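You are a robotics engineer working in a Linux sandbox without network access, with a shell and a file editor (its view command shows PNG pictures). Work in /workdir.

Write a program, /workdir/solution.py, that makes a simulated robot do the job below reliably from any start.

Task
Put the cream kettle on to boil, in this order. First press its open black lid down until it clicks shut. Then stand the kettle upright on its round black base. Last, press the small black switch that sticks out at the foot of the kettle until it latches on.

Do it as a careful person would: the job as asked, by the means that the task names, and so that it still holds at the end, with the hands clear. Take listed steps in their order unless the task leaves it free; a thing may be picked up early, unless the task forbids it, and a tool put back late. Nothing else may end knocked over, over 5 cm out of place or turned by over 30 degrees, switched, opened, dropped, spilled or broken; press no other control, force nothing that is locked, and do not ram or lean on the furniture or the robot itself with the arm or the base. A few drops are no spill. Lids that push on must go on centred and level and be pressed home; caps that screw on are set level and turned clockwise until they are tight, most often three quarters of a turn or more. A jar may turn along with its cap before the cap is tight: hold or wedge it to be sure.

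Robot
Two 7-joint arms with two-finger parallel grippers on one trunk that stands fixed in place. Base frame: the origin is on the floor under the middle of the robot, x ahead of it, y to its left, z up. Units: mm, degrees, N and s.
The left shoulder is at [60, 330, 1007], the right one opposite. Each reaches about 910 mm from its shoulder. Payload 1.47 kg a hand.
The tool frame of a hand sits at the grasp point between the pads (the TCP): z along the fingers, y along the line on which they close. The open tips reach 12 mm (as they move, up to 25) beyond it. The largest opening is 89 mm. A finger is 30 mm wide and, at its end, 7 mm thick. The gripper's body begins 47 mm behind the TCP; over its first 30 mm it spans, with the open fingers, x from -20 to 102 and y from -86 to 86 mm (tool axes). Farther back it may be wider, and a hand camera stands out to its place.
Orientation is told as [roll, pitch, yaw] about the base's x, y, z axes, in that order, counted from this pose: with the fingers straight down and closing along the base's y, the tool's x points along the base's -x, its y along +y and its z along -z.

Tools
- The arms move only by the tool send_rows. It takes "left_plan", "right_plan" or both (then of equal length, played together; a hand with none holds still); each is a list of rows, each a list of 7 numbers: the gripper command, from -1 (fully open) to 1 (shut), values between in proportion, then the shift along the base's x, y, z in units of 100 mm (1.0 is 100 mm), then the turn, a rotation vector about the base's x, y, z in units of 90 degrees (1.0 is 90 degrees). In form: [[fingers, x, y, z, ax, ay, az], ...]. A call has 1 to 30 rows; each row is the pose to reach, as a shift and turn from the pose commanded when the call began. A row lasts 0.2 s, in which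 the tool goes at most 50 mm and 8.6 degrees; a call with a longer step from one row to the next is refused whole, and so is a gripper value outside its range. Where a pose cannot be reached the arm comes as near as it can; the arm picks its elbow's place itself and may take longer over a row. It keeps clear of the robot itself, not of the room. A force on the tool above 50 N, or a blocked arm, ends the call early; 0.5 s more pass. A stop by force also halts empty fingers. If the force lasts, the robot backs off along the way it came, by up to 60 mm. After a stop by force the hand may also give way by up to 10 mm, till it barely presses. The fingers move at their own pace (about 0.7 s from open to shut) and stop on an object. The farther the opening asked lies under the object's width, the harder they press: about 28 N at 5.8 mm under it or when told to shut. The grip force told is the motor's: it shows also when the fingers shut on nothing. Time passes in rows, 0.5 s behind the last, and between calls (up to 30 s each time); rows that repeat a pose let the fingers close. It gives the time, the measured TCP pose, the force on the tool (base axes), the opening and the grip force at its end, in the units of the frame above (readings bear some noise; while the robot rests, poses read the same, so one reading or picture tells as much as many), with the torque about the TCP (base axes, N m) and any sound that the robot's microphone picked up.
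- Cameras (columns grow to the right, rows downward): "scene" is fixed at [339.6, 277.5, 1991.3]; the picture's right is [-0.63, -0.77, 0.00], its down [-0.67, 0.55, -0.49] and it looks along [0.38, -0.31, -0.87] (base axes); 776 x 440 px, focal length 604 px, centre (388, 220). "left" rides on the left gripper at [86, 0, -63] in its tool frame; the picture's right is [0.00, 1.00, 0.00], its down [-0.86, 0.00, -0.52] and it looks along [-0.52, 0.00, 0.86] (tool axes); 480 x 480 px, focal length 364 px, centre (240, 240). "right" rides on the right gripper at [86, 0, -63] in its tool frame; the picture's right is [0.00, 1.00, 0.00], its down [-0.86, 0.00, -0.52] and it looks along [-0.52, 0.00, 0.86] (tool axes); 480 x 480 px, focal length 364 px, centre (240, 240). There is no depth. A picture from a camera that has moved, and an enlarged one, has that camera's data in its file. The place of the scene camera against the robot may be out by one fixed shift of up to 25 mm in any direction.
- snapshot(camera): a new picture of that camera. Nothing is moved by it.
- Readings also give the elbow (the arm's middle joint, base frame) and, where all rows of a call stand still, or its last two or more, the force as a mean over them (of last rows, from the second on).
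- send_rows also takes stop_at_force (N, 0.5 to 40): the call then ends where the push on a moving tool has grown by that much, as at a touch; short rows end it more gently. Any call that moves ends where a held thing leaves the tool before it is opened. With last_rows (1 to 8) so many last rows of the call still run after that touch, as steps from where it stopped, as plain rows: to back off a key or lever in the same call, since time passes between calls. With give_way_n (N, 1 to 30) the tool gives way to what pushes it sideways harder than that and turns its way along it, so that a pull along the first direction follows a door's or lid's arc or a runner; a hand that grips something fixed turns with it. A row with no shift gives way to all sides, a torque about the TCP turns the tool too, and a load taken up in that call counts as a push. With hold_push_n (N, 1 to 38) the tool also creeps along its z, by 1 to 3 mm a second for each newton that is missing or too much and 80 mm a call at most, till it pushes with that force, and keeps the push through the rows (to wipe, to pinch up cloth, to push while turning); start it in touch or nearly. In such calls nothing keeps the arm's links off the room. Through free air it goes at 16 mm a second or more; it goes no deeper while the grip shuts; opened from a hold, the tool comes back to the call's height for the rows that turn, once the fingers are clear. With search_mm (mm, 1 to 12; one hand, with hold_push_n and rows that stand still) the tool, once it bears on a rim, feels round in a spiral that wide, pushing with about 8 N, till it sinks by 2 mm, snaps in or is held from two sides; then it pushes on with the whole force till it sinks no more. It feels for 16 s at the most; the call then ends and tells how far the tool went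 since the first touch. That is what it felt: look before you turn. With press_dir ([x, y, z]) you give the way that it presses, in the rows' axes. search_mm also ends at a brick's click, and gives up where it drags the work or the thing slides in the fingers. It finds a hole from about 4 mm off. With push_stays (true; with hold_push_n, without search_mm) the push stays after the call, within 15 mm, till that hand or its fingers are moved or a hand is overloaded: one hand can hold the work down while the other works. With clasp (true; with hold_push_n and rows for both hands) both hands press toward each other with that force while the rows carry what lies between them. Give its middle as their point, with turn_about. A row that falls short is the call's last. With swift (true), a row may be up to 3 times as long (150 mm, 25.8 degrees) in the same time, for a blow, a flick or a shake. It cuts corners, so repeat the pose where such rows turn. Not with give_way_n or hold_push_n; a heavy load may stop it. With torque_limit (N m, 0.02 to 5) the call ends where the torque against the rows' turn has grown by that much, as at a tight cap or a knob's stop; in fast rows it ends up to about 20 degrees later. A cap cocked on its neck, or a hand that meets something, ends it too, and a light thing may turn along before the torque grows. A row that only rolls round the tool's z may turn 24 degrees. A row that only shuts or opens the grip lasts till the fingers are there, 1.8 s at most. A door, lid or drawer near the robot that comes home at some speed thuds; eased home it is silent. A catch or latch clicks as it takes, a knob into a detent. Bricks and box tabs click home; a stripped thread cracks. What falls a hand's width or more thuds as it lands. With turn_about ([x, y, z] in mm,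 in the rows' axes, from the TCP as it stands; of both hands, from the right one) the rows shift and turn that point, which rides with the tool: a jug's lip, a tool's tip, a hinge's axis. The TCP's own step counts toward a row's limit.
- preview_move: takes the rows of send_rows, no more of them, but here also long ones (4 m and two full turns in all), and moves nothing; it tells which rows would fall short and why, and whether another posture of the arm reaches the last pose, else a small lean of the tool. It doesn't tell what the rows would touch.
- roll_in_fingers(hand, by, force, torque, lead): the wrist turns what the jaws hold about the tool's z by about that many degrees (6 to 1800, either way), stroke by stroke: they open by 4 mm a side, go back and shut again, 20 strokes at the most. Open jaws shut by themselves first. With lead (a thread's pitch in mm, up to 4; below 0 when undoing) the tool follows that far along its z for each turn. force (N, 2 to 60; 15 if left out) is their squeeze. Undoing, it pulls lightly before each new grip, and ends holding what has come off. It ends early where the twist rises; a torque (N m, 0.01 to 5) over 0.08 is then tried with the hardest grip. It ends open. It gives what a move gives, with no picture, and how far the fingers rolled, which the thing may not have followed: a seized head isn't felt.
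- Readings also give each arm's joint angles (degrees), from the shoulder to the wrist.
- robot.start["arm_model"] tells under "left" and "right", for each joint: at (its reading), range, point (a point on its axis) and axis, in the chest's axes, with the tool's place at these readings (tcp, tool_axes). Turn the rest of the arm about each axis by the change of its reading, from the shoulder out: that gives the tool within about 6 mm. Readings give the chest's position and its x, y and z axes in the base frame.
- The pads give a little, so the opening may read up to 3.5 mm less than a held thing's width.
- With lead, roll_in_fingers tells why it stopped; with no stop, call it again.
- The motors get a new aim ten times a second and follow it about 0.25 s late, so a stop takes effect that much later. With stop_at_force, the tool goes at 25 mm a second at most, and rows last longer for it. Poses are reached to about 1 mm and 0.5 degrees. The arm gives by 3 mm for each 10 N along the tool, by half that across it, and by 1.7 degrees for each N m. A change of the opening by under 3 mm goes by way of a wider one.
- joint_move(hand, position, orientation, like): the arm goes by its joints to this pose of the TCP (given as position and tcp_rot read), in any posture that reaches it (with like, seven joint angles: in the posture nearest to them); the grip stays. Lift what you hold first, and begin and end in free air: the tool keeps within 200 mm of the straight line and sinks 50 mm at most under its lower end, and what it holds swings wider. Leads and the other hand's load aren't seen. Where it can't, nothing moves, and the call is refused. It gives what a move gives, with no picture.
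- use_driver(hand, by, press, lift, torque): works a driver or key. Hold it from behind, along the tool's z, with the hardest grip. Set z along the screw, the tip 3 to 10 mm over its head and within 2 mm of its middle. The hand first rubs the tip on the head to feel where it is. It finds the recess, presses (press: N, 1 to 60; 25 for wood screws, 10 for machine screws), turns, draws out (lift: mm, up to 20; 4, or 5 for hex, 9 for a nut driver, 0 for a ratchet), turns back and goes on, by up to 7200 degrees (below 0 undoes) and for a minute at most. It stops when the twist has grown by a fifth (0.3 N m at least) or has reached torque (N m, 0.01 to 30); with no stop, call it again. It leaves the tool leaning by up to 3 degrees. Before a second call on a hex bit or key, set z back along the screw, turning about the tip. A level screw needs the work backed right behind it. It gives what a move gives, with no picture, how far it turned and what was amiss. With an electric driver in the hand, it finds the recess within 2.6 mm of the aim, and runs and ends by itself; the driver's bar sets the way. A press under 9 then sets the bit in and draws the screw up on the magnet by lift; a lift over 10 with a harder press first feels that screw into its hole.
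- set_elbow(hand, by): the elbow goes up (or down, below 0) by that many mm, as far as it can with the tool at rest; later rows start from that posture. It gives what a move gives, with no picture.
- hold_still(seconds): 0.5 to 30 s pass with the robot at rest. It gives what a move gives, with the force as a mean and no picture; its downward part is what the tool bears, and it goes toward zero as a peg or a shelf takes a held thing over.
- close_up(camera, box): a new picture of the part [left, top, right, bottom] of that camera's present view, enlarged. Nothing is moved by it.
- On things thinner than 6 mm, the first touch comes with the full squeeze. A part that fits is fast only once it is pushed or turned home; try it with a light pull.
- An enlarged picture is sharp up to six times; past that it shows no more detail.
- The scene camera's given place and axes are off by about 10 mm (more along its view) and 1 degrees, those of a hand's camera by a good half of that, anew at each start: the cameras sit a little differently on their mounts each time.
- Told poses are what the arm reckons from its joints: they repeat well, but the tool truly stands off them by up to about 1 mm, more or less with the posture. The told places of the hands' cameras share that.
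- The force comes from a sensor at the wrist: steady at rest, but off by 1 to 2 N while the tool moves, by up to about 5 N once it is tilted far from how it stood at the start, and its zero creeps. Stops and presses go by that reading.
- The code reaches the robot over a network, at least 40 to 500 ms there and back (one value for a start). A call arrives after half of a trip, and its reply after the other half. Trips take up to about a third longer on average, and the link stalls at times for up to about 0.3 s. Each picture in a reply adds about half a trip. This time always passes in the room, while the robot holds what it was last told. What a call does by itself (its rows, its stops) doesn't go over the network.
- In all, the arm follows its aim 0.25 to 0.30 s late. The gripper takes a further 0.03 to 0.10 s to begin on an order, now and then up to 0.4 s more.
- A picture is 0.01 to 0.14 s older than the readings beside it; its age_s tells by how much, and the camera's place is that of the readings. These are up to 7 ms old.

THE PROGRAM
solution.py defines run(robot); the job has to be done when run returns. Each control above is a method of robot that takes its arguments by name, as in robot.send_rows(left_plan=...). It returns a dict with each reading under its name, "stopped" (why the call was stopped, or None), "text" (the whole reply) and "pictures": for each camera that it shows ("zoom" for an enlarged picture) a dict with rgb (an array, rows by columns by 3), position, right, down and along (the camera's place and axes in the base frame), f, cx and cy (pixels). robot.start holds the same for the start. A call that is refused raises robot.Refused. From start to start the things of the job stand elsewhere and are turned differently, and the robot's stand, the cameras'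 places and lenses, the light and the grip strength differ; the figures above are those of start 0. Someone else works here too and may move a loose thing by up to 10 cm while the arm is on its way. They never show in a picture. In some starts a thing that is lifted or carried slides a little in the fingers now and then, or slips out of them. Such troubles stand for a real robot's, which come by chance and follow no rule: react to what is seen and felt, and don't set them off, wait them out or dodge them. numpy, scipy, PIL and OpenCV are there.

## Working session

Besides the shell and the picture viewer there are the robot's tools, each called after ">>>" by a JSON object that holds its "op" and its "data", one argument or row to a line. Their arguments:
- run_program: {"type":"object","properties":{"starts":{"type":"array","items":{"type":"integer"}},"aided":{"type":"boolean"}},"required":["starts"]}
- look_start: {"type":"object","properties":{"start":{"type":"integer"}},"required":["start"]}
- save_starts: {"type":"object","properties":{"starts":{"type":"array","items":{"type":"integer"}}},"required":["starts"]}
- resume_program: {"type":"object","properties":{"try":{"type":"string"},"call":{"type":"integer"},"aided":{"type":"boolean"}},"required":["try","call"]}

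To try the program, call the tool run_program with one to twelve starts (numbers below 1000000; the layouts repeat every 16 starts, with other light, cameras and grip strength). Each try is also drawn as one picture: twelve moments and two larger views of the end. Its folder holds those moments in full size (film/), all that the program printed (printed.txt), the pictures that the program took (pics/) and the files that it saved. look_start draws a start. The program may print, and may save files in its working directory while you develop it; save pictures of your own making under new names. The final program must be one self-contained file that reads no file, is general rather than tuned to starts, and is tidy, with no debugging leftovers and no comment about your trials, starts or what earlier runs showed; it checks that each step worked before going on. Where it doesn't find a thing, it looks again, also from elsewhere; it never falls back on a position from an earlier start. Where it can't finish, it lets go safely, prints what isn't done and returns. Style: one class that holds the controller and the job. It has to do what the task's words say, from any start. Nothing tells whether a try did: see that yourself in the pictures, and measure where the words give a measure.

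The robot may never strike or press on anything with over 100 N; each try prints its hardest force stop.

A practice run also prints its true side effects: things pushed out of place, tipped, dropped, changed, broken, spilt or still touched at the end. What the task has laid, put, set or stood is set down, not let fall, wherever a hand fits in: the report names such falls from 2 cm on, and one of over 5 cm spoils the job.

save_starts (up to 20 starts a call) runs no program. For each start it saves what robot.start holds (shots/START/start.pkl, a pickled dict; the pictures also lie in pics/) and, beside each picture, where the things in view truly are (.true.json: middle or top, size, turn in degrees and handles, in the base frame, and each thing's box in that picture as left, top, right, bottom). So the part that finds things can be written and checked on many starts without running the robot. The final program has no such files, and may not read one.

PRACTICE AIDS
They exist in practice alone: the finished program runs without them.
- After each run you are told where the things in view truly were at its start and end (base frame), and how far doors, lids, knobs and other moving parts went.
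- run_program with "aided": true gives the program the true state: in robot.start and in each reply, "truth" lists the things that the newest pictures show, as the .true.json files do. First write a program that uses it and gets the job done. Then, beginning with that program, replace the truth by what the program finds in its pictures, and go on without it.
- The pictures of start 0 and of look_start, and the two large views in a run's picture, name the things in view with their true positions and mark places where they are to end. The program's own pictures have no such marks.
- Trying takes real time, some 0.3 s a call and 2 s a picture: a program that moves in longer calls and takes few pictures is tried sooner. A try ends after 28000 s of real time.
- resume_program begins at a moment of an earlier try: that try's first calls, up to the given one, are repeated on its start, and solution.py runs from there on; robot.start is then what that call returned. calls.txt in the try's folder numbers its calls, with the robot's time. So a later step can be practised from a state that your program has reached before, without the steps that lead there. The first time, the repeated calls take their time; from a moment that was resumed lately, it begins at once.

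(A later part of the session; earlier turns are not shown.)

```bash
cd /workdir/dev && sed -n 420,880p sol.py
```

```text
        camera, maps = camera_frame(view, belief), colour_maps(view, belief, known)
        toward = unit((camera[:3, 3] - spots) * (1, 1, 0))
        for (row, yaw), (colour, points, facing) in product(enumerate(yaws), pattern):
            points = place(frame(turn=yaw * Z), points)
            shown = toward @ unit(points * (1, 1, 0)).T > facing
            u, v = project(view, camera, spots[:, None] + points).T
            height, width = maps[colour].shape
            evidence = maps[colour][np.clip(v, 0, height - 1).astype(int),
                                    np.clip(u, 0, width - 1).astype(int)].T
            scores[row] += (evidence * shown).sum(1) / (shown.sum(1) + 1) / len(pattern)
    best = []
    for _ in range(4):
        row, spot = np.unravel_index(scores.argmax(), scores.shape)
        best.append([scores[row, spot], *spots[spot], yaws[row]])
        alike = np.abs(wrapped(np.array(yaws) - yaws[row])) < 25
        scores[np.ix_(alike, norm(spots - spots[spot], axis=1) < 35)] = -np.inf
    return np.array(best)


def grid(xs, ys, height):
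    return np.array([(x, y, height) for x in xs for y in ys], float)


COUNTER_SPOTS = grid(np.arange(480, 1080, 12), np.arange(-480, 420, 12), COUNTER)


# The grip: the fingers straddle the handle's bar slantwise, one inside the loop and one outside
# and lower, so that the kettle's weight wedges the bar between them instead of turning it.
SLANT = 42.0
ENTRY_WIDTH = 80.0
LOOSE_WIDTH = 68.0
HOLD_WIDTH = 55.0
GRIP_RISE = 12.0
CARRY_HEIGHT = 36.0
LEAST_LOAD = 7.0
CLEAR_OF_BASE = 190.0
KETTLE_BALLS = np.array([(0, 0, 20, 82, 0), (0, 0, 95, 80, 0), (0, 0, 170, 80, 0),
                         (112, 0, 60, 28, 0), (112, 0, 115, 28, 0), (105, 0, 170, 30, 0),
                         (55, -95, 22, 22, 0)])

FULL_STRETCH = 641.0
SHOULDER_TORQUE = 50.0
HOME = np.array([0.0, 0, 0, 95, 0, 35, 0])
LOOKOUTS = [{"left": ((430, 330, 1420), (760, 80, 950)),
             "right": ((430, -260, 1420), (800, -80, 930))},
            {"left": ((520, 380, 1480), (700, 200, 950)),
             "right": ((560, -300, 1450), (900, -220, 920))},
            {"left": ((560, 200, 1450), (900, -60, 950)),
             "right": ((420, -180, 1480), (680, 60, 950))}]


def straddle(skew, pitch):
    """The tool, in the kettle's frame, with its open fingers round the handle's bar."""
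    return aim((124.3, 0, 117 - 0.35 * pitch), 180 + skew, pitch, SLANT) @ frame(12 * Z)


def backed(tool, distance):
    return tool @ frame(-distance * Z)


def upright(position, yaw):
    return frame(position, np.multiply.outer(yaw, Z))


def resting(spot, base):
    """Position and lean of a kettle that stands at this spot, on the counter or on its base."""
    distance, inward = norm(base - spot), unit(base - spot)
    if distance < 90:
        return (*spot, COUNTER + DISH_RIM - 2, 0, 0)
    lean = np.arctan2(DISH_RIM, distance - 13) if distance < 167 else 0
    return (*spot, COUNTER + 77 * np.sin(lean), *np.degrees(lean) * inward[::-1] * (1, -1))


def looking(eye, target):
    """The tool frame that puts the hand's camera at the eye, facing the target."""
    way = np.subtract(target, eye)
    pitch = np.degrees(np.arctan2(-way[2], norm(way[:2]))) - 31
    return aim(eye, bearing(way), pitch) @ frame((-86, 0, 63))


def touching(tool, lid):
    """The shut hand, brought along the lid's normal from this frame until it meets the lid."""
    tool = moved(tool, 70 * lid[:3, 2])
    for _ in range(8):
        gap = clearance({"lid": lid}, placed_balls(tool, finger_balls(0)))
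        tool = moved(tool, -gap * lid[:3, 2])
    return tool


def on_fingertip(tool):
    """The frame that puts the lower edge of the shut fingertips where this frame's origin is."""
    return tool @ frame((14, 0, 1 - tip_length(0)))


class KettleJob:
    """The controller and the job. A step that does not go as planned raises RuntimeError."""

    def __init__(self, robot):
        self.robot = robot
        self.readings = dict(robot.start)
        self.width = {hand: min(self.readings[hand + "_width"], OPEN) for hand in HANDS}
        self.arms = {hand: self.arm_model(hand) for hand in HANDS}
        self.random = np.random.default_rng(0)
        self.clicked = False

        self.belief = np.zeros(28)
        self.belief[LID] = LID_OPEN
        hand_error, scene_error = [5] * 3 + [0.6] * 3, [18] * 3 + [1] * 3
        self.covariance = np.diag(np.square(2 * hand_error + scene_error + [10] * 10))
        self.cameras = list(HANDS)
        self.found = self.sure = False
        self.mug = None

        self.grip = None
        self.free_spot = None
        self.empty_force = 0.0
        self.way_out = None
        self.lid_pressed = False

    # The job.

    def run(self):
        for _ in range(16):
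            try:
                if not self.sure and not self.survey():
                    break
                step = self.next_step()
                if step is None:
                    print("Done: the lid is shut, the kettle is on its base and switched on.")
                    return
                step()
            except (RuntimeError, self.robot.Refused) as trouble:
                print("Setback:", trouble)
                self.recover()
        print("Not done:", ", ".join(self.open_points()) or "the last check")

    def open_points(self):
        states = {"finding the kettle and its base": self.sure,
                  "shutting the lid": self.lid_shut(),
                  "standing the kettle on its base": self.sure and self.seated(),
                  "switching it on": self.sure and self.switched_on()}
        return [name for name, done in states.items() if not done]

    def next_step(self):
        if not self.lid_shut():
            return self.shut_lid
        if not self.seated():
            return self.bring_to_base
        return None if self.switched_on() else self.switch_on

    def lid_shut(self):
        return self.lid_pressed and self.belief[LID] < 4

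    def seated(self):
        _, _, z, *lean, _ = self.belief[KETTLE]
        return self.off_base() < 6 and abs(z - COUNTER - DISH_FLOOR) < 3 and norm(lean) < 1.6

    def switched_on(self):
        return self.belief[SWITCH] > 0.65 * SWITCH_ON

    def recover(self):
        """Set down what is held, take the hand out, and look again."""
        for step in (self.carry_back, self.put_down, self.withdraw, self.look):
            try:
                step()
            except (RuntimeError, self.robot.Refused) as trouble:
                print("Setback while recovering:", trouble)

    def shut_lid(self):
        plan = self.choose("the lid", 0, self.lid_options())
        self.get_ready(plan, 0)
        hand, path = plan.hand, self.lid_path(*plan.choice)
        self.way_out, self.clicked = (hand, 90 * Z, 0), False
        if self.follow(hand, path[:-1], stop_at_force=10):
            raise RuntimeError("the hand met something on its way over the lid")
        pressed = self.follow(hand, path[-1:], stride=4, stop_at_force=9)
        self.withdraw()
        self.belief[LID] = 0
        self.look()
        self.lid_pressed = self.clicked or pressed
        if not self.lid_shut():
            raise RuntimeError("the lid is not shut")

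    def lid_options(self):
        kettle, yaw = self.kettle(), self.belief[KETTLE][5]
        falling = [kettle_frames(kettle, a) for a in range(82, 0, -10) if a < self.belief[LID] + 6]
        for hand, offset, pitch, radius in product(HANDS, (0, -20, 20, -40, 40), (22, 34, 46),
                                                   (76, 96, 106)):
            heading = bearing(kettle[:3, 3] - self.shoulder(hand)) + offset
            path = self.lid_path(heading, pitch, radius)
            palm = placed_balls(path, palm_balls(0))
            gap = min(clearance(frames, palm[:4]).min() for frames in falling)
            gap = min(gap, clearance(kettle_frames(kettle), palm).min())
            entry = clearance(falling[0], hand_balls(between(path[:2], 10, 10), 0)).min()
            if min(gap, entry) > 7:
                cost = (25 * np.cos(np.radians(heading - yaw)) + 0.2 * abs(offset) - min(gap, 25)
                        + 0.5 * (radius - 76) + max(self.stretch(hand, path).max() - 590, 0))
                yield cost, hand, path, (heading, pitch, radius)

    def lid_path(self, heading, pitch, radius):
        """Shut fingers follow the lid down, this far from its hinge, and then press on its knob."""
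        angles = [a for a in (82, 73, 62, 48, 32, 16) if a < self.belief[LID] + 6] or [16]
        lids = [kettle_frames(self.kettle(), angle)["lid"] for angle in angles]
        arc = [touching(backed(aim(place(lid, [(-radius, 0, 20)])[0], heading, pitch), 15), lid)
               for lid in lids]
        start = moved(arc[0], 18 * lids[0][:3, 2])
        knob = place(kettle_frames(self.kettle())["lid"], [KNOB_TOP])[0]
        press = on_fingertip(aim(knob, heading, pitch))
        return np.array([moved(start, 55 * Z), start, *arc,
                         moved(press, 12 * Z), moved(press, -9 * Z)])

    def bring_to_base(self):
        try:
            plan = self.choose("the handle", ENTRY_WIDTH, self.carry_options(), loaded=True)
        except RuntimeError:
            self.shove()
            return
        grasp, heading = plan.choice
        self.pick_up(plan, grasp)
        self.carry(heading)
        self.put_down()
        self.withdraw()
        self.look()
        if not self.seated():
            raise RuntimeError("the kettle does not sit in its base")

    def carry_options(self):
        """Grips for the right hand, with headings at the base that leave the switch in reach."""
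        kettle, base = self.kettle(), self.base()
        line = bearing(base - self.shoulder("right"))
        for skew, pitch, offset in product((-82, -75, -68, -61), (17, 23, 29), range(-42, 15, 7)):
            grasp, heading = straddle(skew, pitch), line + offset
            goal = upright(base + DISH_FLOOR * Z, heading - 180 - skew)
            way = between([moved(kettle, CARRY_HEIGHT * Z), moved(goal, 25 * Z)], 50, 12)
            path = np.array([backed(kettle @ grasp, 110), kettle @ grasp, *(way @ grasp),
                             goal @ grasp, backed(goal @ grasp, 90)])
            stretch = self.stretch("right", path)
            if stretch.max() < FULL_STRETCH and self.kettle_gap(way, with_base=False) > 10:
                cost = (abs(skew + 77) + abs(pitch - 20) + 0.4 * abs(offset + 14)
                        + max(stretch[:2].max() - 610, 0) + max(stretch[2:].max() - 610, 0))
                yield cost, "right", path, (grasp, heading)

    def pick_up(self, plan, grasp):
        hand = plan.hand
        self.get_ready(plan, OPEN, loaded=True)
        self.way_out = (hand, 0, 70)
        self.creep(hand, [backed(self.kettle() @ grasp, 55)])
        self.confirm()
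        self.set_width(hand, ENTRY_WIDTH)
        self.creep(hand, [backed(self.kettle() @ grasp, 50), self.kettle() @ grasp])
        self.confirm(5)
        self.follow(hand, [self.kettle() @ grasp])
        self.empty_force = self.readings[hand + "_ft_force"][2]
        self.set_width(hand, LOOSE_WIDTH)
        self.follow(hand, [moved(self.tool(hand), GRIP_RISE * Z)], stride=5)
        self.grip = inv(self.tool(hand)) @ self.kettle()
        self.set_width(hand, HOLD_WIDTH)
        rise = COUNTER + CARRY_HEIGHT - self.belief[KETTLE][2]
        self.follow(hand, [moved(self.tool(hand), rise * Z)], stride=4)
        self.grip = inv(moved(self.tool(hand), 5 * Z)) @ moved(self.kettle(), rise * Z)
        self.check_load()

    def carry(self, heading):
        """Take the kettle low over the counter until it hangs just over the middle of the dish."""
        for _ in range(10):
            position, yaw = self.belief[KETTLE][:3], self.belief[KETTLE][5]
            turn = wrapped(heading - bearing(self.tool("right")[:3, 2]))
            distance, height = self.off_base(), position[2] - COUNTER
            if distance < 2 and height < DISH_RIM + 11 and norm(self.belief[KETTLE][3:5]) < 1.5:
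                return
            goal = DISH_RIM + 6 if distance < 8 else CARRY_HEIGHT
            start = upright((*position[:2], COUNTER + np.clip(height, goal, goal + 10)), yaw)
            end = upright(self.base() + goal * Z, yaw + turn)
            if distance > CLEAR_OF_BASE:
                self.free_spot = start
            if distance > 8:
                if self.kettle_gap(between([start, end], 30, 10), with_base=False) < 0:
                    raise RuntimeError("the mug is in the kettle's way")
                seat = moved(end, (DISH_FLOOR - goal) * Z)
                way = between([start, end, seat], 50, 12) @ inv(self.grip)
                self.trim_elbow("right", way, loaded=True)
                self.glide(start)
            share = min(1 - 200 / distance, 300 / distance) if distance > 270 else 1
            self.glide(moved(start, *np.multiply(share, difference(start, end))))
            self.check_load()
        if self.off_base() > 4:
            raise RuntimeError("the kettle does not stay over its base")

    def carry_back(self):
        """Take a kettle that hangs over the rim of its base back to where it can stand."""
        if self.grip is None or self.free_spot is None or self.load() < LEAST_LOAD:
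            return
        kettle = self.tool("right") @ self.grip
        if 4 < norm(kettle[:2, 3] - self.belief[BASE]) < CLEAR_OF_BASE:
            self.glide(self.free_spot)

    def glide(self, kettle):
        """Move the held kettle to this frame, starting and stopping gently."""
        start = self.tool("right") @ self.grip
        shift, turn = difference(start, kettle)
        count = int(np.clip(max(norm(shift) / 11, norm(turn) / 2.2), 3, 30))
        share = (1 - np.cos(np.linspace(0, np.pi, count + 1)[1:, None])) / 2
        if self.send("right", moved(start, share * shift, share * turn) @ inv(self.grip)):
            raise RuntimeError("the carry was stopped")

    def load(self):
        return self.empty_force - self.readings["right_ft_force"][2]

    def check_load(self):
        if self.load() < LEAST_LOAD:
            raise RuntimeError("the hand does not bear the kettle")
        self.look()
        if norm(self.belief[KETTLE][3:5]) > 14:
            raise RuntimeError("the kettle hangs askew")

    def put_down(self):
        """Lower a held kettle until it stands, and open the fingers evenly round its handle."""
        if self.grip is None:
            return
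        if self.load() > 4:
            self.follow("right", [moved(self.tool("right"), -60 * Z)], stride=2.5,
                        stop_at_force=max(self.load() - 4, 3))
        self.belief[KETTLE] = self.as_numbers(self.tool("right") @ self.grip)
        self.grip, self.way_out = None, ("right", 0, 90)
        self.set_width("right", LOOSE_WIDTH)
        try:
            self.look()
        finally:
            tool = self.tool("right")
            shift = place(self.kettle(), [(124.3, 0, 110)])[0] - tool[:3, 3]
            shift -= (shift @ tool[:3, 2]) * tool[:3, 2]
            self.follow("right", [moved(tool, shift)], stride=5, stop_at_force=4)
            self.set_width("right", ENTRY_WIDTH)

    def shove(self):
        """Slide or turn the kettle on the counter so that its handle comes within reach."""
        plan = self.choose("the kettle's side", 0, self.shove_options())
        self.get_ready(plan, 0)
        hand, path = plan.hand, self.shove_path(*plan.choice)
        self.way_out = (hand, 0, 90)
        self.creep(hand, path[:2])
        self.confirm()
        path = self.shove_path(*plan.choice)
        stopped = self.follow(hand, path[1:-2], stride=8, swing=3, stop_at_force=16)
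        self.belief[KETTLE] = self.as_numbers(self.tool(hand) @ inv(plan.choice[0]))
        self.follow(hand, [self.tool(hand) @ frame(16 * X)], stride=8)
        self.withdraw()
        self.look()
        if stopped:
            raise RuntimeError("the kettle does not slide")

    def shove_options(self):
        """Pushes with the flank of the shut fingers, on the handle's bar or on the body."""
        kettle, yaw = self.kettle(), self.belief[KETTLE][5]
        pushes = []
        for side, offset, pitch in product((-1, 1), (0, -20, 20), (25, 40)):
            tool = aim((124.3, 0, 110), 180 + offset, pitch, -90 * side) @ frame(26.4 * X)
            pushes += [(tool, frame(turn=side * angle * Z)) for angle in (25, 40, 55, 70)]
        for side, way in product((-1, 1), range(-210, 0, 15)):
            tool = aim((0, 0, 80), way - yaw + 90 * side, 25, -90 * side) @ frame(88 * X)
            pushes += [(tool, frame(-length * tool[:3, 0])) for length in (60, 110, 160)]
        for tool, motion in pushes:
            end = kettle @ motion
            gain = self.awkwardness(kettle) - self.awkwardness(end)
            on_counter = end[0, 3] > min(kettle[0, 3] - 5, 635) and end[1, 3] < kettle[1, 3] + 20
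            if gain < 8 or not on_counter:
                continue
            path = self.shove_path(tool, motion)
            entry = hand_balls(between(path[:2], 15, 10), 0)
            if (clearance(kettle_frames(kettle), entry).min() > 9
                    and self.kettle_gap(between([kettle, end], 30, 10)) > 10):
                for hand in HANDS:
                    stretch = self.stretch(hand, path).max()
                    cost = 0.15 * norm(path[2, :3, 3] - path[-3, :3, 3]) + max(stretch - 600, 0)
                    yield cost - gain, hand, path, (tool, motion)

    def shove_path(self, tool, motion):
        pushed = self.kettle() @ between([np.eye(4), motion], 40, 10) @ tool
        before, after = pushed[0] @ frame(16 * X), pushed[-1] @ frame(16 * X)
        return np.array([backed(before, 90), before, *pushed, after, backed(after, 90)])

    def awkwardness(self, kettle):
        """How badly a kettle in this frame stands for the right hand's grip."""
        tool = kettle @ straddle(-77, 20)
        sideways = wrapped(bearing(tool[:3, 2]) - bearing(tool[:3, 3] - self.shoulder("right")))
        stretch = self.stretch("right", np.array([tool, backed(tool, 110)])).max()
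        return max(stretch - 570, 0) + 1.5 * max(abs(sideways) - 20, 0)

    def switch_on(self):
        plan = self.choose("the switch", 0, self.switch_options())
        self.get_ready(plan, 0)
        hand, path = plan.hand, self.switch_path(*plan.choice)
        self.way_out = (hand, 25 * Z, 110)
        self.creep(hand, path[:2])
        self.confirm()
        self.clicked = False
        self.follow(hand, self.switch_path(*plan.choice)[1:], stride=2.5, stop_at_force=12)
        self.follow(hand, [moved(self.tool(hand), 25 * Z)], stride=10)
        self.withdraw()
        self.look()
        if not self.switched_on():
            raise RuntimeError("the switch has not latched")

    def switch_options(self):
        inward = self.belief[KETTLE][5] + SWITCH_SIDE + 180
        for hand, offset, pitch in product(HANDS, range(-75, 76, 15), (30, 42, 55)):
            path = self.switch_path(inward + offset, pitch)
            others = kettle_frames(self.kettle())
            del others["switch"]
            gap = clearance(others, hand_balls(between(path, 15, 10), 0)).min()
            if gap > 7:
                stretch = self.stretch(hand, path).max()
                cost = 0.5 * abs(offset) + abs(pitch - 42) + max(stretch - 590, 0) - min(gap, 20)
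                yield cost, hand, path, (inward + offset, pitch)

    def switch_path(self, heading, pitch):
        paddle = place(kettle_frames(self.kettle())["switch"], [PADDLE_TOP])[0]
        touch = on_fingertip(aim(paddle, heading, pitch))
        above = moved(touch, 18 * Z)
        return np.array([backed(above, 80), above, moved(touch, -17 * Z)])

    def get_ready(self, plan, width, loaded=False):
        """Post the other hand as a lookout, go to the path's start and check nothing has moved."""
        self.watch(OTHER[plan.hand], plan)
        self.set_width(plan.hand, min(width, self.width[plan.hand]))
        self.travel(plan.hand, plan.track[0], plan.path[0])
        self.set_width(plan.hand, width)
        self.trim_elbow(plan.hand, plan.path, loaded)
        self.confirm()

    def confirm(self, tolerance=12):
        marks = [(0, 0, 100), (124, 0, 100)]
        before = place(self.kettle(), marks)
        self.look()
        if norm(place(self.kettle(), marks) - before, axis=1).max() > tolerance:
            raise RuntimeError("the kettle is no longer where it was")

    def withdraw(self):
        """Take the hand out of where it worked, giving way to whatever it catches on."""
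        if self.way_out is None:
            return
        hand, shift, back = self.way_out
        goal = moved(backed(self.tool(hand), back), shift)
        for _ in range(6):
            before = np.array(self.readings[hand + "_ft_force"])
            if not self.follow(hand, [goal], stride=5, stop_at_force=3.5):
                self.way_out = None
                return
            push, way = self.readings[hand + "_ft_force"] - before, self.tool(hand)[:3, 2]
            aside = 5 * unit(push - (push @ way) * way)
            self.follow(hand, [moved(self.tool(hand), aside)])
            goal = moved(goal, aside)
        raise RuntimeError(f"the {hand} hand is caught")

    # Seeing.

    def kettle(self):
        return thing_frames(self.belief)["body"]

    def base(self):
        return np.array([*self.belief[BASE], COUNTER])
```

```bash
cd /workdir/dev && sed -n 880,1335p sol.py
```

```text
        return np.array([*self.belief[BASE], COUNTER])

    def off_base(self):
        return norm(self.belief[KETTLE][:2] - self.belief[BASE])

    @staticmethod
    def as_numbers(kettle):
        axis = kettle[:3, 2]
        lean = unit(np.cross(Z, axis)) * np.degrees(np.arccos(min(axis[2], 1)))
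        return [*kettle[:3, 3], *lean[:2], bearing((frame(turn=-lean) @ kettle)[:3, 0])]

    def view(self, camera):
        picture = self.robot.snapshot(camera=camera)["pictures"][camera]
        at = np.eye(4)
        at[:3] = np.column_stack([picture[key] for key in ("right", "down", "along", "position")])
        wide_open = camera in HANDS and self.readings[camera + "_width"] > OPEN - 0.7
        return View(camera, picture["rgb"], at, picture["f"], (picture["cx"], picture["cy"]),
                    np.vstack([self.robot_balls(hand) for hand in HANDS]),
                    {"fingers": self.tool(camera)} if wide_open else {})

    def survey(self):
        """Look for kettle, base and mug from high up, from several places; tells if it worked."""
        for lookout in LOOKOUTS:
            for hand, (eye, target) in lookout.items():
                goal = looking(eye, target)
                cost, track = self.best_track(hand, [goal], OPEN)
                if np.isfinite(cost):
                    self.travel(hand, track[0], goal)
                    self.set_width(hand, OPEN)
            views = [self.view(camera) for camera in self.cameras]
            fit = self.find_base(views, self.find_kettle(views, self.belief).belief)
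            fit = self.find_lid(views, fit)
            if min(kettle_agreement(fit), agreement(fit, ["lid"]), agreement(fit, ["base"])) > 0.5:
                self.belief, self.covariance = fit.belief, fit.covariance
                self.found = self.sure = True
                if "scene" not in self.cameras:
                    self.add_scene_camera(views)
                self.find_mug(views)
                break
        return self.sure

    def add_scene_camera(self, views):
        scene, offsets = self.view("scene"), np.arange(-72, 73, 6)
        kettle, yaw = self.belief[KETTLE][:3], self.belief[KETTLE][5]
        fits = []
        for _, *spot, _ in search([scene], self.belief, kettle_pattern(self.belief[LID]),
                                  kettle + grid(offsets, offsets, 0), [yaw])[:2]:
            belief = self.belief.copy()
            belief[MOUNT["scene"]][:3] = (kettle - spot) @ scene.frame[:3, :3]
            fits.append(self.refine([*views, scene], belief, (25, 14, 7, 3)))
        fit = max(fits, key=lambda each: agreement(each, WIRES, ["scene"]))
        if agreement(fit, WIRES, ["scene"]) > 0.6:
            self.belief, self.covariance = fit.belief, fit.covariance
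            self.cameras.append("scene")
            views.append(scene)

    def look(self):
        """Update the belief from new pictures, searching for whatever is not where it was."""
        views = [self.view(camera) for camera in self.cameras]
        belief = self.belief.copy()
        if self.grip is not None:
            belief[KETTLE] = self.as_numbers(self.tool("right") @ self.grip)
        fit = self.refine(views, belief, (16, 7, 3))
        if kettle_agreement(fit) < 0.7:
            fit = max(fit, self.refine(views, belief, (35, 20, 12, 6, 3)), key=kettle_agreement)
        if kettle_agreement(fit) < 0.6:
            fit = max(fit, self.find_kettle(views, belief), key=kettle_agreement)
        fit = self.find_lid(views, fit)
        base_in_sight = sum(n for (_, part), (_, n) in fit.tally.items() if part == "base") > 40
        if base_in_sight and agreement(fit, ["base"]) < 0.45:
            fit = max(fit, self.find_base(views, fit.belief), key=lambda f: agreement(f, ["base"]))
        if kettle_agreement(fit) < 0.5:
            self.sure = False
            raise RuntimeError("the kettle is lost from sight")
        self.belief[KETTLE] = fit.belief[KETTLE]
        if self.grip is not None:
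            self.grip = inv(self.tool("right")) @ self.kettle()
        self.sure = not base_in_sight or agreement(fit, ["base"]) > 0.35
        if not self.sure:
            raise RuntimeError("the base is lost from sight")
        self.belief, self.covariance, self.found = fit.belief, fit.covariance, True
        self.find_mug(views)

    def refine(self, views, belief, reaches, base_spread=3):
        """Fit the outlines, trusting the past for the cameras but hardly for the things."""
        belief, covariance = belief.copy(), self.covariance.copy()
        spread = [15, 15, 10, 5, 5, 12, 3, 7]
        belief[LID], belief[SWITCH] = LID_OPEN * (belief[LID] > 40), SWITCH_ON / 2
        if self.grip is None and norm(belief[KETTLE][:2] - belief[BASE]) > CLEAR_OF_BASE:
            belief[KETTLE][2:5], spread[2:5] = (COUNTER, 0, 0), (0.4, 0.1, 0.1)
            belief[SWITCH] = 0
        loose = slice(KETTLE.start, BASE.start)
        covariance[loose] = covariance[:, loose] = 0
        drift = 3 * ([0.3] * 3 + [0.04] * 3) + spread + [base_spread] * 2
        return fit_outlines(views, belief, covariance + np.diag(np.square(drift)), reaches)

    def find_kettle(self, views, belief):
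        guesses = [(*row, lid) for lid in (0, LID_OPEN) for row in
                   search(views, belief, kettle_pattern(lid), COUNTER_SPOTS, range(-180, 180, 12))]
        guesses = [(*belief[KETTLE][[0, 1, 5]], belief[LID])] * self.found + [
            (x, y, yaw, lid) for _, x, y, _, yaw, lid in sorted(guesses, reverse=True)[:5]]
        fits = []
        for x, y, yaw, lid in guesses:
            guess = belief.copy()
            guess[KETTLE], guess[LID] = (*resting((x, y), belief[BASE]), yaw), lid
            fits.append(self.refine(views, guess, (25, 14, 7, 3)))
            if kettle_agreement(fits[-1]) > 0.75:
                break
        return max(fits, key=kettle_agreement)

    def find_lid(self, views, fit):
        if agreement(fit, ["lid"]) > 0.6:
            return fit
        guess = fit.belief.copy()
        guess[LID] = LID_OPEN - guess[LID]
        return max(fit, self.refine(views, guess, (10, 5, 3)), key=lambda f: agreement(f, ["lid"]))

    def find_base(self, views, belief):
        """Try where the counter shows black, and then places where the kettle would cover it."""
        kettle = placed_balls(thing_frames(belief)["body"], KETTLE_BALLS)
        guesses = search(views, belief, BASE_PATTERN, COUNTER_SPOTS, known=[kettle])[:3, 1:3]
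        covered = belief[KETTLE][:2] + [(0, 0), *ring(35, 0, 6)[1:, :2]]
        fits = []
        for spot in [*guesses, *covered]:
            guess = belief.copy()
            guess[BASE] = spot
            fits.append(self.refine(views, guess, (25, 12, 6, 3), base_spread=20))
            if agreement(fits[-1], ["base"]) > 0.7:
                break
        return max(fits, key=lambda fit: agreement(fit, ["base"]))

    def find_mug(self, views):
        """Note where the mug stands if that fits clearly better than where it stood."""
        kettle = placed_balls(self.kettle(), KETTLE_BALLS)
        seek = partial(search, views, self.belief, known=[kettle])
        score, *spot, _ = seek(MUG_PATTERN[:1], COUNTER_SPOTS)[0]
        before = 0 if self.mug is None else seek(MUG_PATTERN[:1], self.mug[None, :3, 3])[0, 0]
        if score > max(before, 0) + 0.45:
            around = spot + grid(range(-12, 13, 3), range(-12, 13, 3), 0)
            _, *spot, yaw = seek(MUG_PATTERN, around, range(0, 360, 10))[0]
            self.mug = upright(spot, yaw)

    def watch(self, hand, plan):
        """Put the idle hand where it sees the planned work from above, clear of the other arm."""
        working = self.arm_balls(plan.hand, plan.track[::4], OPEN).reshape(-1, 5)
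        working = np.vstack([working, self.robot_balls(plan.hand)])
        target = self.kettle()[:3, 3] + 110 * Z
        post = (430, 1.7 * self.shoulder(hand)[1], 0)
        for distance, offset, rise in product((520, 600, 700), (0, -20, 20), (45, 55)):
            way = aim(target, bearing(target - post) + offset, rise)
            goal = looking(backed(way, distance)[:3, 3], target)
            cost, track = self.best_track(hand, [goal], OPEN)
            if (np.isfinite(cost) and goal[2, 3] > COUNTER + 340
                    and self.ball_gap(self.arm_balls(hand, track[0], OPEN), working) > 50):
                if norm(goal[:3, 3] - self.tool(hand)[:3, 3]) > 40:
                    self.travel(hand, track[0], goal)
                self.set_width(hand, OPEN)
                return
        raise RuntimeError("there is no room for the idle hand")

    # The arms' model and planning.

    def arm_model(self, hand):
        model = self.readings["arm_model"][hand]
        chest, tool = np.eye(4), np.eye(4)
        chest[:3] = np.column_stack([*self.readings["chest axes"], self.readings["chest position"]])
        tool[:3] = np.column_stack([*model["tool_axes"], model["tcp"]])
        points, axes = place(chest, model["point"]), unit(np.array(model["axis"]) @ chest[:3, :3].T)
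        twists = np.zeros((7, 4, 4))
        twists[:, :3, :3] = np.cross(np.eye(3), axes[:, None])
        twists[:, :3, 3] = np.cross(points, axes)
        low, high = np.transpose(model["range"]) + [[4], [-4]]
        low[3], high[3], low[5], high[5] = 24, 160, -70, 135
        return dict(at=np.array(model["at"]), points=points, axes=axes, twists=twists,
                    tool=chest @ tool, low=low, high=high)

    def shoulder(self, hand):
        return self.arms[hand]["points"][1]

    def chain(self, hand, joints):
        """The joints' points and axes, and the tool's frame, at these joint angles."""
        arm = self.arms[hand]
        angles = np.radians(joints - arm["at"])[..., None, None]
        twists = arm["twists"]
        turns = np.eye(4) + np.sin(angles) * twists + (1 - np.cos(angles)) * (twists @ twists)
        at, points, axes = np.eye(4), [], []
        for joint in range(7):
            at = at @ turns[..., joint, :, :]
            points.append(at[..., :3, :3] @ arm["points"][joint] + at[..., :3, 3])
            axes.append(at[..., :3, :3] @ arm["axes"][joint])
        return np.stack(points, -2), np.stack(axes, -2), at @ arm["tool"]

    def slopes(self, hand, joints):
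        """How the tool shifts and turns with each joint; a turn counts as its arc at 300 mm."""
        points, axes, tool = self.chain(hand, joints)
        return np.concatenate([np.cross(axes, tool[..., None, :3, 3] - points), 300 * axes], -1)

    def solve(self, hand, joints, goal, rounds):
        """Joint angles that reach the goal by the least motion, and by how much they miss it."""
        arm = self.arms[hand]
        for _ in range(rounds):
            shift, turn = difference(self.chain(hand, joints)[2], goal)
            miss = np.concatenate([shift, 300 * np.radians(turn)], -1)
            slopes = self.slopes(hand, joints)
            square = np.swapaxes(slopes, -1, -2) @ slopes + 30 * np.eye(6)
            step = np.degrees(slopes @ np.linalg.solve(square, miss[..., None]))[..., 0]
            step /= np.maximum(np.abs(step).max(-1, keepdims=True) / 20, 1)
            joints = np.clip(joints + step, arm["low"], arm["high"])
        return joints, norm(miss, axis=-1)

    def trace(self, hand, joints, steps):
        """The joint angles at each step that rows through them lead to, and the greatest miss."""
        track, misses = [], []
        for step in steps:
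            joints, miss = self.solve(hand, joints, step, 4)
            track.append(joints)
            misses.append(miss)
        return np.array(track), np.max(misses, axis=0)

    def elbow_height(self, hand, joints):
        return self.chain(hand, joints)[0][..., 3, 2]

    def shoulder_torque(self, hand, joints):
        """What the shoulder has to bear, in N m, from the arm's weight and the held kettle's."""
        points, axes, tool = self.chain(hand, joints)
        kettle = tool @ inv(straddle(-70, 20))
        masses = [(points[..., 3, :], 3.6), (points[..., 5, :], 1.9),
                  (backed(tool, 167)[..., :3, 3], 2.45), (kettle[..., :3, 3], 1.41)]
        moment = sum(mass * (spot - points[..., 1, :]) for spot, mass in masses)
        return 9.81e-3 * np.abs((np.cross(moment, Z) * axes[..., 1, :]).sum(-1))

    def stretch(self, hand, tools):
        """The least distance from shoulder to wrist with which the tool can be in these frames."""
        way = tools[..., :3, 3] - 247 * tools[..., :3, 2] - self.shoulder(hand)
        along = (way * tools[..., :3, 2]).sum(-1)
        return np.hypot(along, np.sqrt((way ** 2).sum(-1) - along ** 2) - 76)

    def link_balls(self, hand, joints):
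        points, axes, _ = self.chain(hand, joints)
        shoulder, elbow, wrist = points[..., 1, :], points[..., 3, :], points[..., 5, :]
        balls = [(shoulder + share * (elbow - shoulder), 62) for share in (0, 0.35, 0.7, 1)]
        balls += [(wrist - back * axes[..., 4, :], radius)
                  for back, radius in ((60, 52), (110, 52), (170, 47), (230, 47), (290, 50))]
        balls += [(wrist + side * axes[..., 5, :], 47) for side in (-28, 28)]
        return np.stack([np.insert(middle, (3, 3), (radius, 0), -1) for middle, radius in balls], -2)

    def arm_balls(self, hand, joints, width):
        hand_part = hand_balls(self.chain(hand, joints)[2], width)
        return np.concatenate([self.link_balls(hand, joints), hand_part], -2)

    def robot_balls(self, hand):
        width = np.clip(self.readings[hand + "_width"], 0, OPEN)
        return np.vstack([self.link_balls(hand, self.joints(hand)),
                          hand_balls(self.tool(hand), width)])

    @staticmethod
    def ball_gap(these, those):
        these, those = these[these[:, 3] > 8], those[those[:, 3] > 8]
        apart = norm(these[:, None, :3] - those[:, :3], axis=-1)
        return (apart - these[:, None, 3] - those[:, 3]).min()

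    def room_gap(self, balls, with_kettle):
        """How far these balls keep from the counter and from what stands, or may stand, on it."""
        counter = to_box(balls[..., :3], (1400, 0, 0), (1000, 2000, COUNTER)) - balls[..., 3]
        if not self.found:
            anything = to_box(balls[..., :3], (1480, 0, 0), (1000, 2000, COUNTER + 320))
            return np.minimum(counter, anything - balls[..., 3]).min(-1)
        frames = {part: at for part, at in thing_frames(self.belief).items()
                  if with_kettle or part == "base"}
        if self.mug is not None:
            frames["mug"] = self.mug
        return np.minimum(counter.min(-1), clearance(frames, balls))

    def kettle_gap(self, kettles, with_base=True):
        frames = {"base": frame(self.base())} if with_base else {}
        if self.mug is not None:
            frames["mug"] = self.mug
        return clearance(frames, placed_balls(kettles, KETTLE_BALLS)).min() if frames else np.inf

    def rate(self, hand, joints, path, loaded):
        """From each posture: the track along the path, and its cost, infinite if it is unsafe."""
        arm = self.arms[hand]
        track, miss = self.trace(hand, joints, between(path, 30, 8))
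        links = self.link_balls(hand, track)
        gap = np.minimum(self.room_gap(links, False).min(0),
                         self.room_gap(links[0], self.grip is None))
        spare = np.minimum(track - arm["low"], arm["high"] - track).min((0, 2))
        agility = np.linalg.svd(self.slopes(hand, track), compute_uv=False)[..., -1].min(0)
        reserve = SHOULDER_TORQUE - loaded * self.shoulder_torque(hand, track).max(0)
        cost = (np.maximum(70 - gap, 0) ** 2 / 10 + 4 * np.maximum(25 - spare, 0)
                + 4 * np.maximum(60 - agility, 0) + 40 * np.maximum(4 - reserve, 0))
        cost[(miss > 2) | (gap < 15) | (spare < 2) | (agility < 15) | (reserve < 0)] = np.inf
        return track, cost

    def best_track(self, hand, path, width, loaded=False):
        """The cost and the joint angles of the best way for the arm to follow the path."""
        steps = between(path, 45, 12)
        if (self.stretch(hand, steps).max() > FULL_STRETCH
                or self.room_gap(hand_balls(steps, width), False).min() < 8):
            return np.inf, None
        now, toward = self.joints(hand), bearing(steps[0, :3, 3] - self.shoulder(hand))
        seeds = self.random.uniform((toward - 70, -20, -70, 50, -130, 0, -130),
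                                    (toward + 70, 80, 70, 140, 130, 80, 130), (48, 7))
        joints = self.solve(hand, np.vstack([now, seeds]), steps[0], 30)[0]
        track, cost = self.rate(hand, joints, path, loaded)
        cost += (0.3 * norm(track[0] - now, axis=1) + 0.2 * norm(track - HOME, axis=2).mean(0)
                 + 0.2 * (1300 - self.elbow_height(hand, track[0])))
        return cost.min(), track[:, cost.argmin()]

    def choose(self, what, width, options, loaded=False):
        """Of the options that look best and that an arm can follow, the one best followed."""
        plans = []
        for cost, hand, path, choice in sorted(options, key=lambda option: option[0])[:40]:
            effort, track = self.best_track(hand, path, width, loaded)
            if np.isfinite(effort):
                plans.append((cost + 0.2 * effort, Plan(hand, path, track, choice)))
            if len(plans) == 6:
                break
        if not plans:
            raise RuntimeError(f"no hand can get at {what}")
        return min(plans, key=lambda entry: entry[0])[1]

    def swivels(self, hand):
        """The present posture, and those that raising or lowering the elbow leads to."""
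        found = [self.joints(hand)]
        tool = self.chain(hand, found[0])[2]
        for sign in (-1, 1):
            joints = found[0]
            for _ in range(14):
                idle = np.linalg.svd(self.slopes(hand, joints).T)[2][-1]
                trials = self.solve(hand, joints + np.outer((-8, 8), idle), tool, 3)[0]
                rises = sign * (self.elbow_height(hand, trials) - self.elbow_height(hand, joints))
                joints = trials[rises.argmax()]
                if rises.max() < 3 or self.room_gap(self.link_balls(hand, joints), False) < 15:
                    break
                found.append(joints)
        return np.array(found)

    def vias(self, hand, joints):
        """Postures near this one with more room: with the tool raised, and the best of a sample."""
        arm, tool = self.arms[hand], self.chain(hand, joints)[2]
        raised = [self.solve(hand, joints, moved(tool, shift), 15)[0]
                  for shift in ((-60, 0, 190), (-160, 0, 120), (-120, 0, 320))]
        sample = np.clip(self.random.normal(joints, 22, (80, 7)), arm["low"], arm["high"])
        swept = self.arm_balls(hand, np.linspace(joints, sample, 5)[1:], self.width[hand])
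        room = (self.room_gap(swept, True) / np.arange(1, 5)[:, None]).min(0)
        return [*raised, *sample[np.argsort(-room)[:3]]]

    def route(self, hand, posture):
        """Postures on a clear way to this one, with a detour where the direct way is blocked."""
        now, other = self.joints(hand), self.robot_balls(OTHER[hand])
        ups, downs = self.vias(hand, now), self.vias(hand, posture)
        pairs = list(product(ups, downs))
        for detour in [(), *zip(downs[:3]), *zip(ups[:3]), *pairs,
                       *((up, HOME, down) for up, down in pairs)]:
            corners = [now, *detour, posture]
            stops = np.vstack([now] + [np.linspace(a, b, int(np.abs(b - a).max() / 40) + 2)[1:]
                                       for a, b in zip(corners, corners[1:])])
            passed = np.linspace(stops[:-1], stops[1:], 9, axis=1).reshape(-1, 7)
            swept = self.arm_balls(hand, passed, self.width[hand])
            gaps = np.minimum(self.room_gap(swept, True), [self.ball_gap(b, other) for b in swept])
            margins = np.minimum(35, np.minimum(gaps[0] - 3 + np.arange(len(gaps)),
                                                gaps[-1] - 3 + np.arange(len(gaps))[::-1]))
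            if (gaps > margins).all():
                return stops[1:]
        raise RuntimeError(f"the {hand} arm has no clear way")

    # Moving.

    def call(self, control, **arguments):
        reply = getattr(self.robot, control)(**arguments)
        self.readings.update(reply)
        self.clicked |= any("heard" in line and "click" in line for line in reply["text"].split("\n"))
        return reply

    def joints(self, hand):
        return np.array(self.readings[hand + "_joint angles"], float)

    def tool(self, hand):
        turn = Rotation.from_euler("xyz", self.readings[hand + "_tcp_rot"], degrees=True)
        at = frame(self.readings[hand + "_position"], turn.as_rotvec(degrees=True))
        return at @ frame(turn=180 * Y)

    def send(self, hand, tools, **guard):
        """One row for each frame; tells whether the call was stopped."""
        shift, turn = difference(self.tool(hand), np.asarray(tools))
        fingers = np.full(len(tools), 1 - 2 * self.width[hand] / OPEN)
        rows = np.column_stack([fingers, shift / 100, turn / 90]).tolist()
        reply = self.call("send_rows", **{hand + "_plan": rows}, **guard)
        if "out of reach" in reply["text"] and norm(self.tool(hand)[:3, 3] - tools[-1][:3, 3]) > 3:
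            raise RuntimeError(f"the {hand} hand fell short")
        return bool(reply["stopped"])

    def follow(self, hand, tools, stride=20, swing=6, **guard):
        """Go through the frames along straight lines; tells whether the hand was stopped."""
        steps = between([self.tool(hand), *tools], stride, swing)[1:]
        return any(self.send(hand, steps[i:i + 30], **guard) for i in range(0, len(steps), 30))

    def creep(self, hand, tools):
        if self.follow(hand, tools, stride=5, stop_at_force=4):
            raise RuntimeError(f"the {hand} hand touched something on its way in")

    def set_width(self, hand, width):
        if abs(width - self.width[hand]) > 1:
            self.width[hand] = width
            self.send(hand, [self.tool(hand)] * 3)

    def travel(self, hand, posture, goal):
        """Go through free air to the goal, planning anew when the arm strays from the route."""
        self.withdraw()
        for _ in range(6):
            stops = self.route(hand, posture)
            for joints in stops[:-1]:
                self.leg(hand, joints, self.chain(hand, joints)[2])
                if np.abs(self.joints(hand) - joints).max() > 25:
                    break
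            else:
                self.leg(hand, posture, goal)
                return
        raise RuntimeError(f"the {hand} arm does not take the posture")

    def leg(self, hand, joints, tool):
        """Move to a posture nearby: by rows where they lead there, else by the joints."""
        tools = [*self.chain(hand, np.linspace(self.joints(hand), joints, 6)[1:-1])[2], tool]
        track, miss = self.trace(hand, self.joints(hand), tools)
        if miss < 3 and np.abs(track[-1] - joints).max() < 15:
            stopped = self.follow(hand, tools, stride=35, swing=8)
        else:
            turn = Rotation.from_matrix((tool @ frame(turn=180 * Y))[:3, :3])
            stopped = self.call("joint_move", hand=hand, position=tool[:3, 3].tolist(),
                                orientation=turn.as_euler("xyz", degrees=True).tolist(),
                                like=joints.tolist())["stopped"]
        if stopped:
            raise RuntimeError(f"the {hand} arm was stopped on its way")

    def trim_elbow(self, hand, path, loaded=False):
        """Raise or lower the elbow to where the arm can best follow the path."""
        for _ in range(3):
            postures = self.swivels(hand)
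            rises = self.elbow_height(hand, postures) - self.elbow_height(hand, postures[0])
            cost = self.rate(hand, postures, [self.tool(hand), *path], loaded)[1]
            best = np.argmin(cost + 0.15 * np.abs(rises) + 12 * (rises != 0))
            if best == 0:
                break
            self.call("set_elbow", hand=hand, by=float(rises[best]))
        if np.isinf(cost[best]):
            raise RuntimeError(f"the {hand} arm cannot follow its path safely")


def run(robot):
    KettleJob(robot).run()
```

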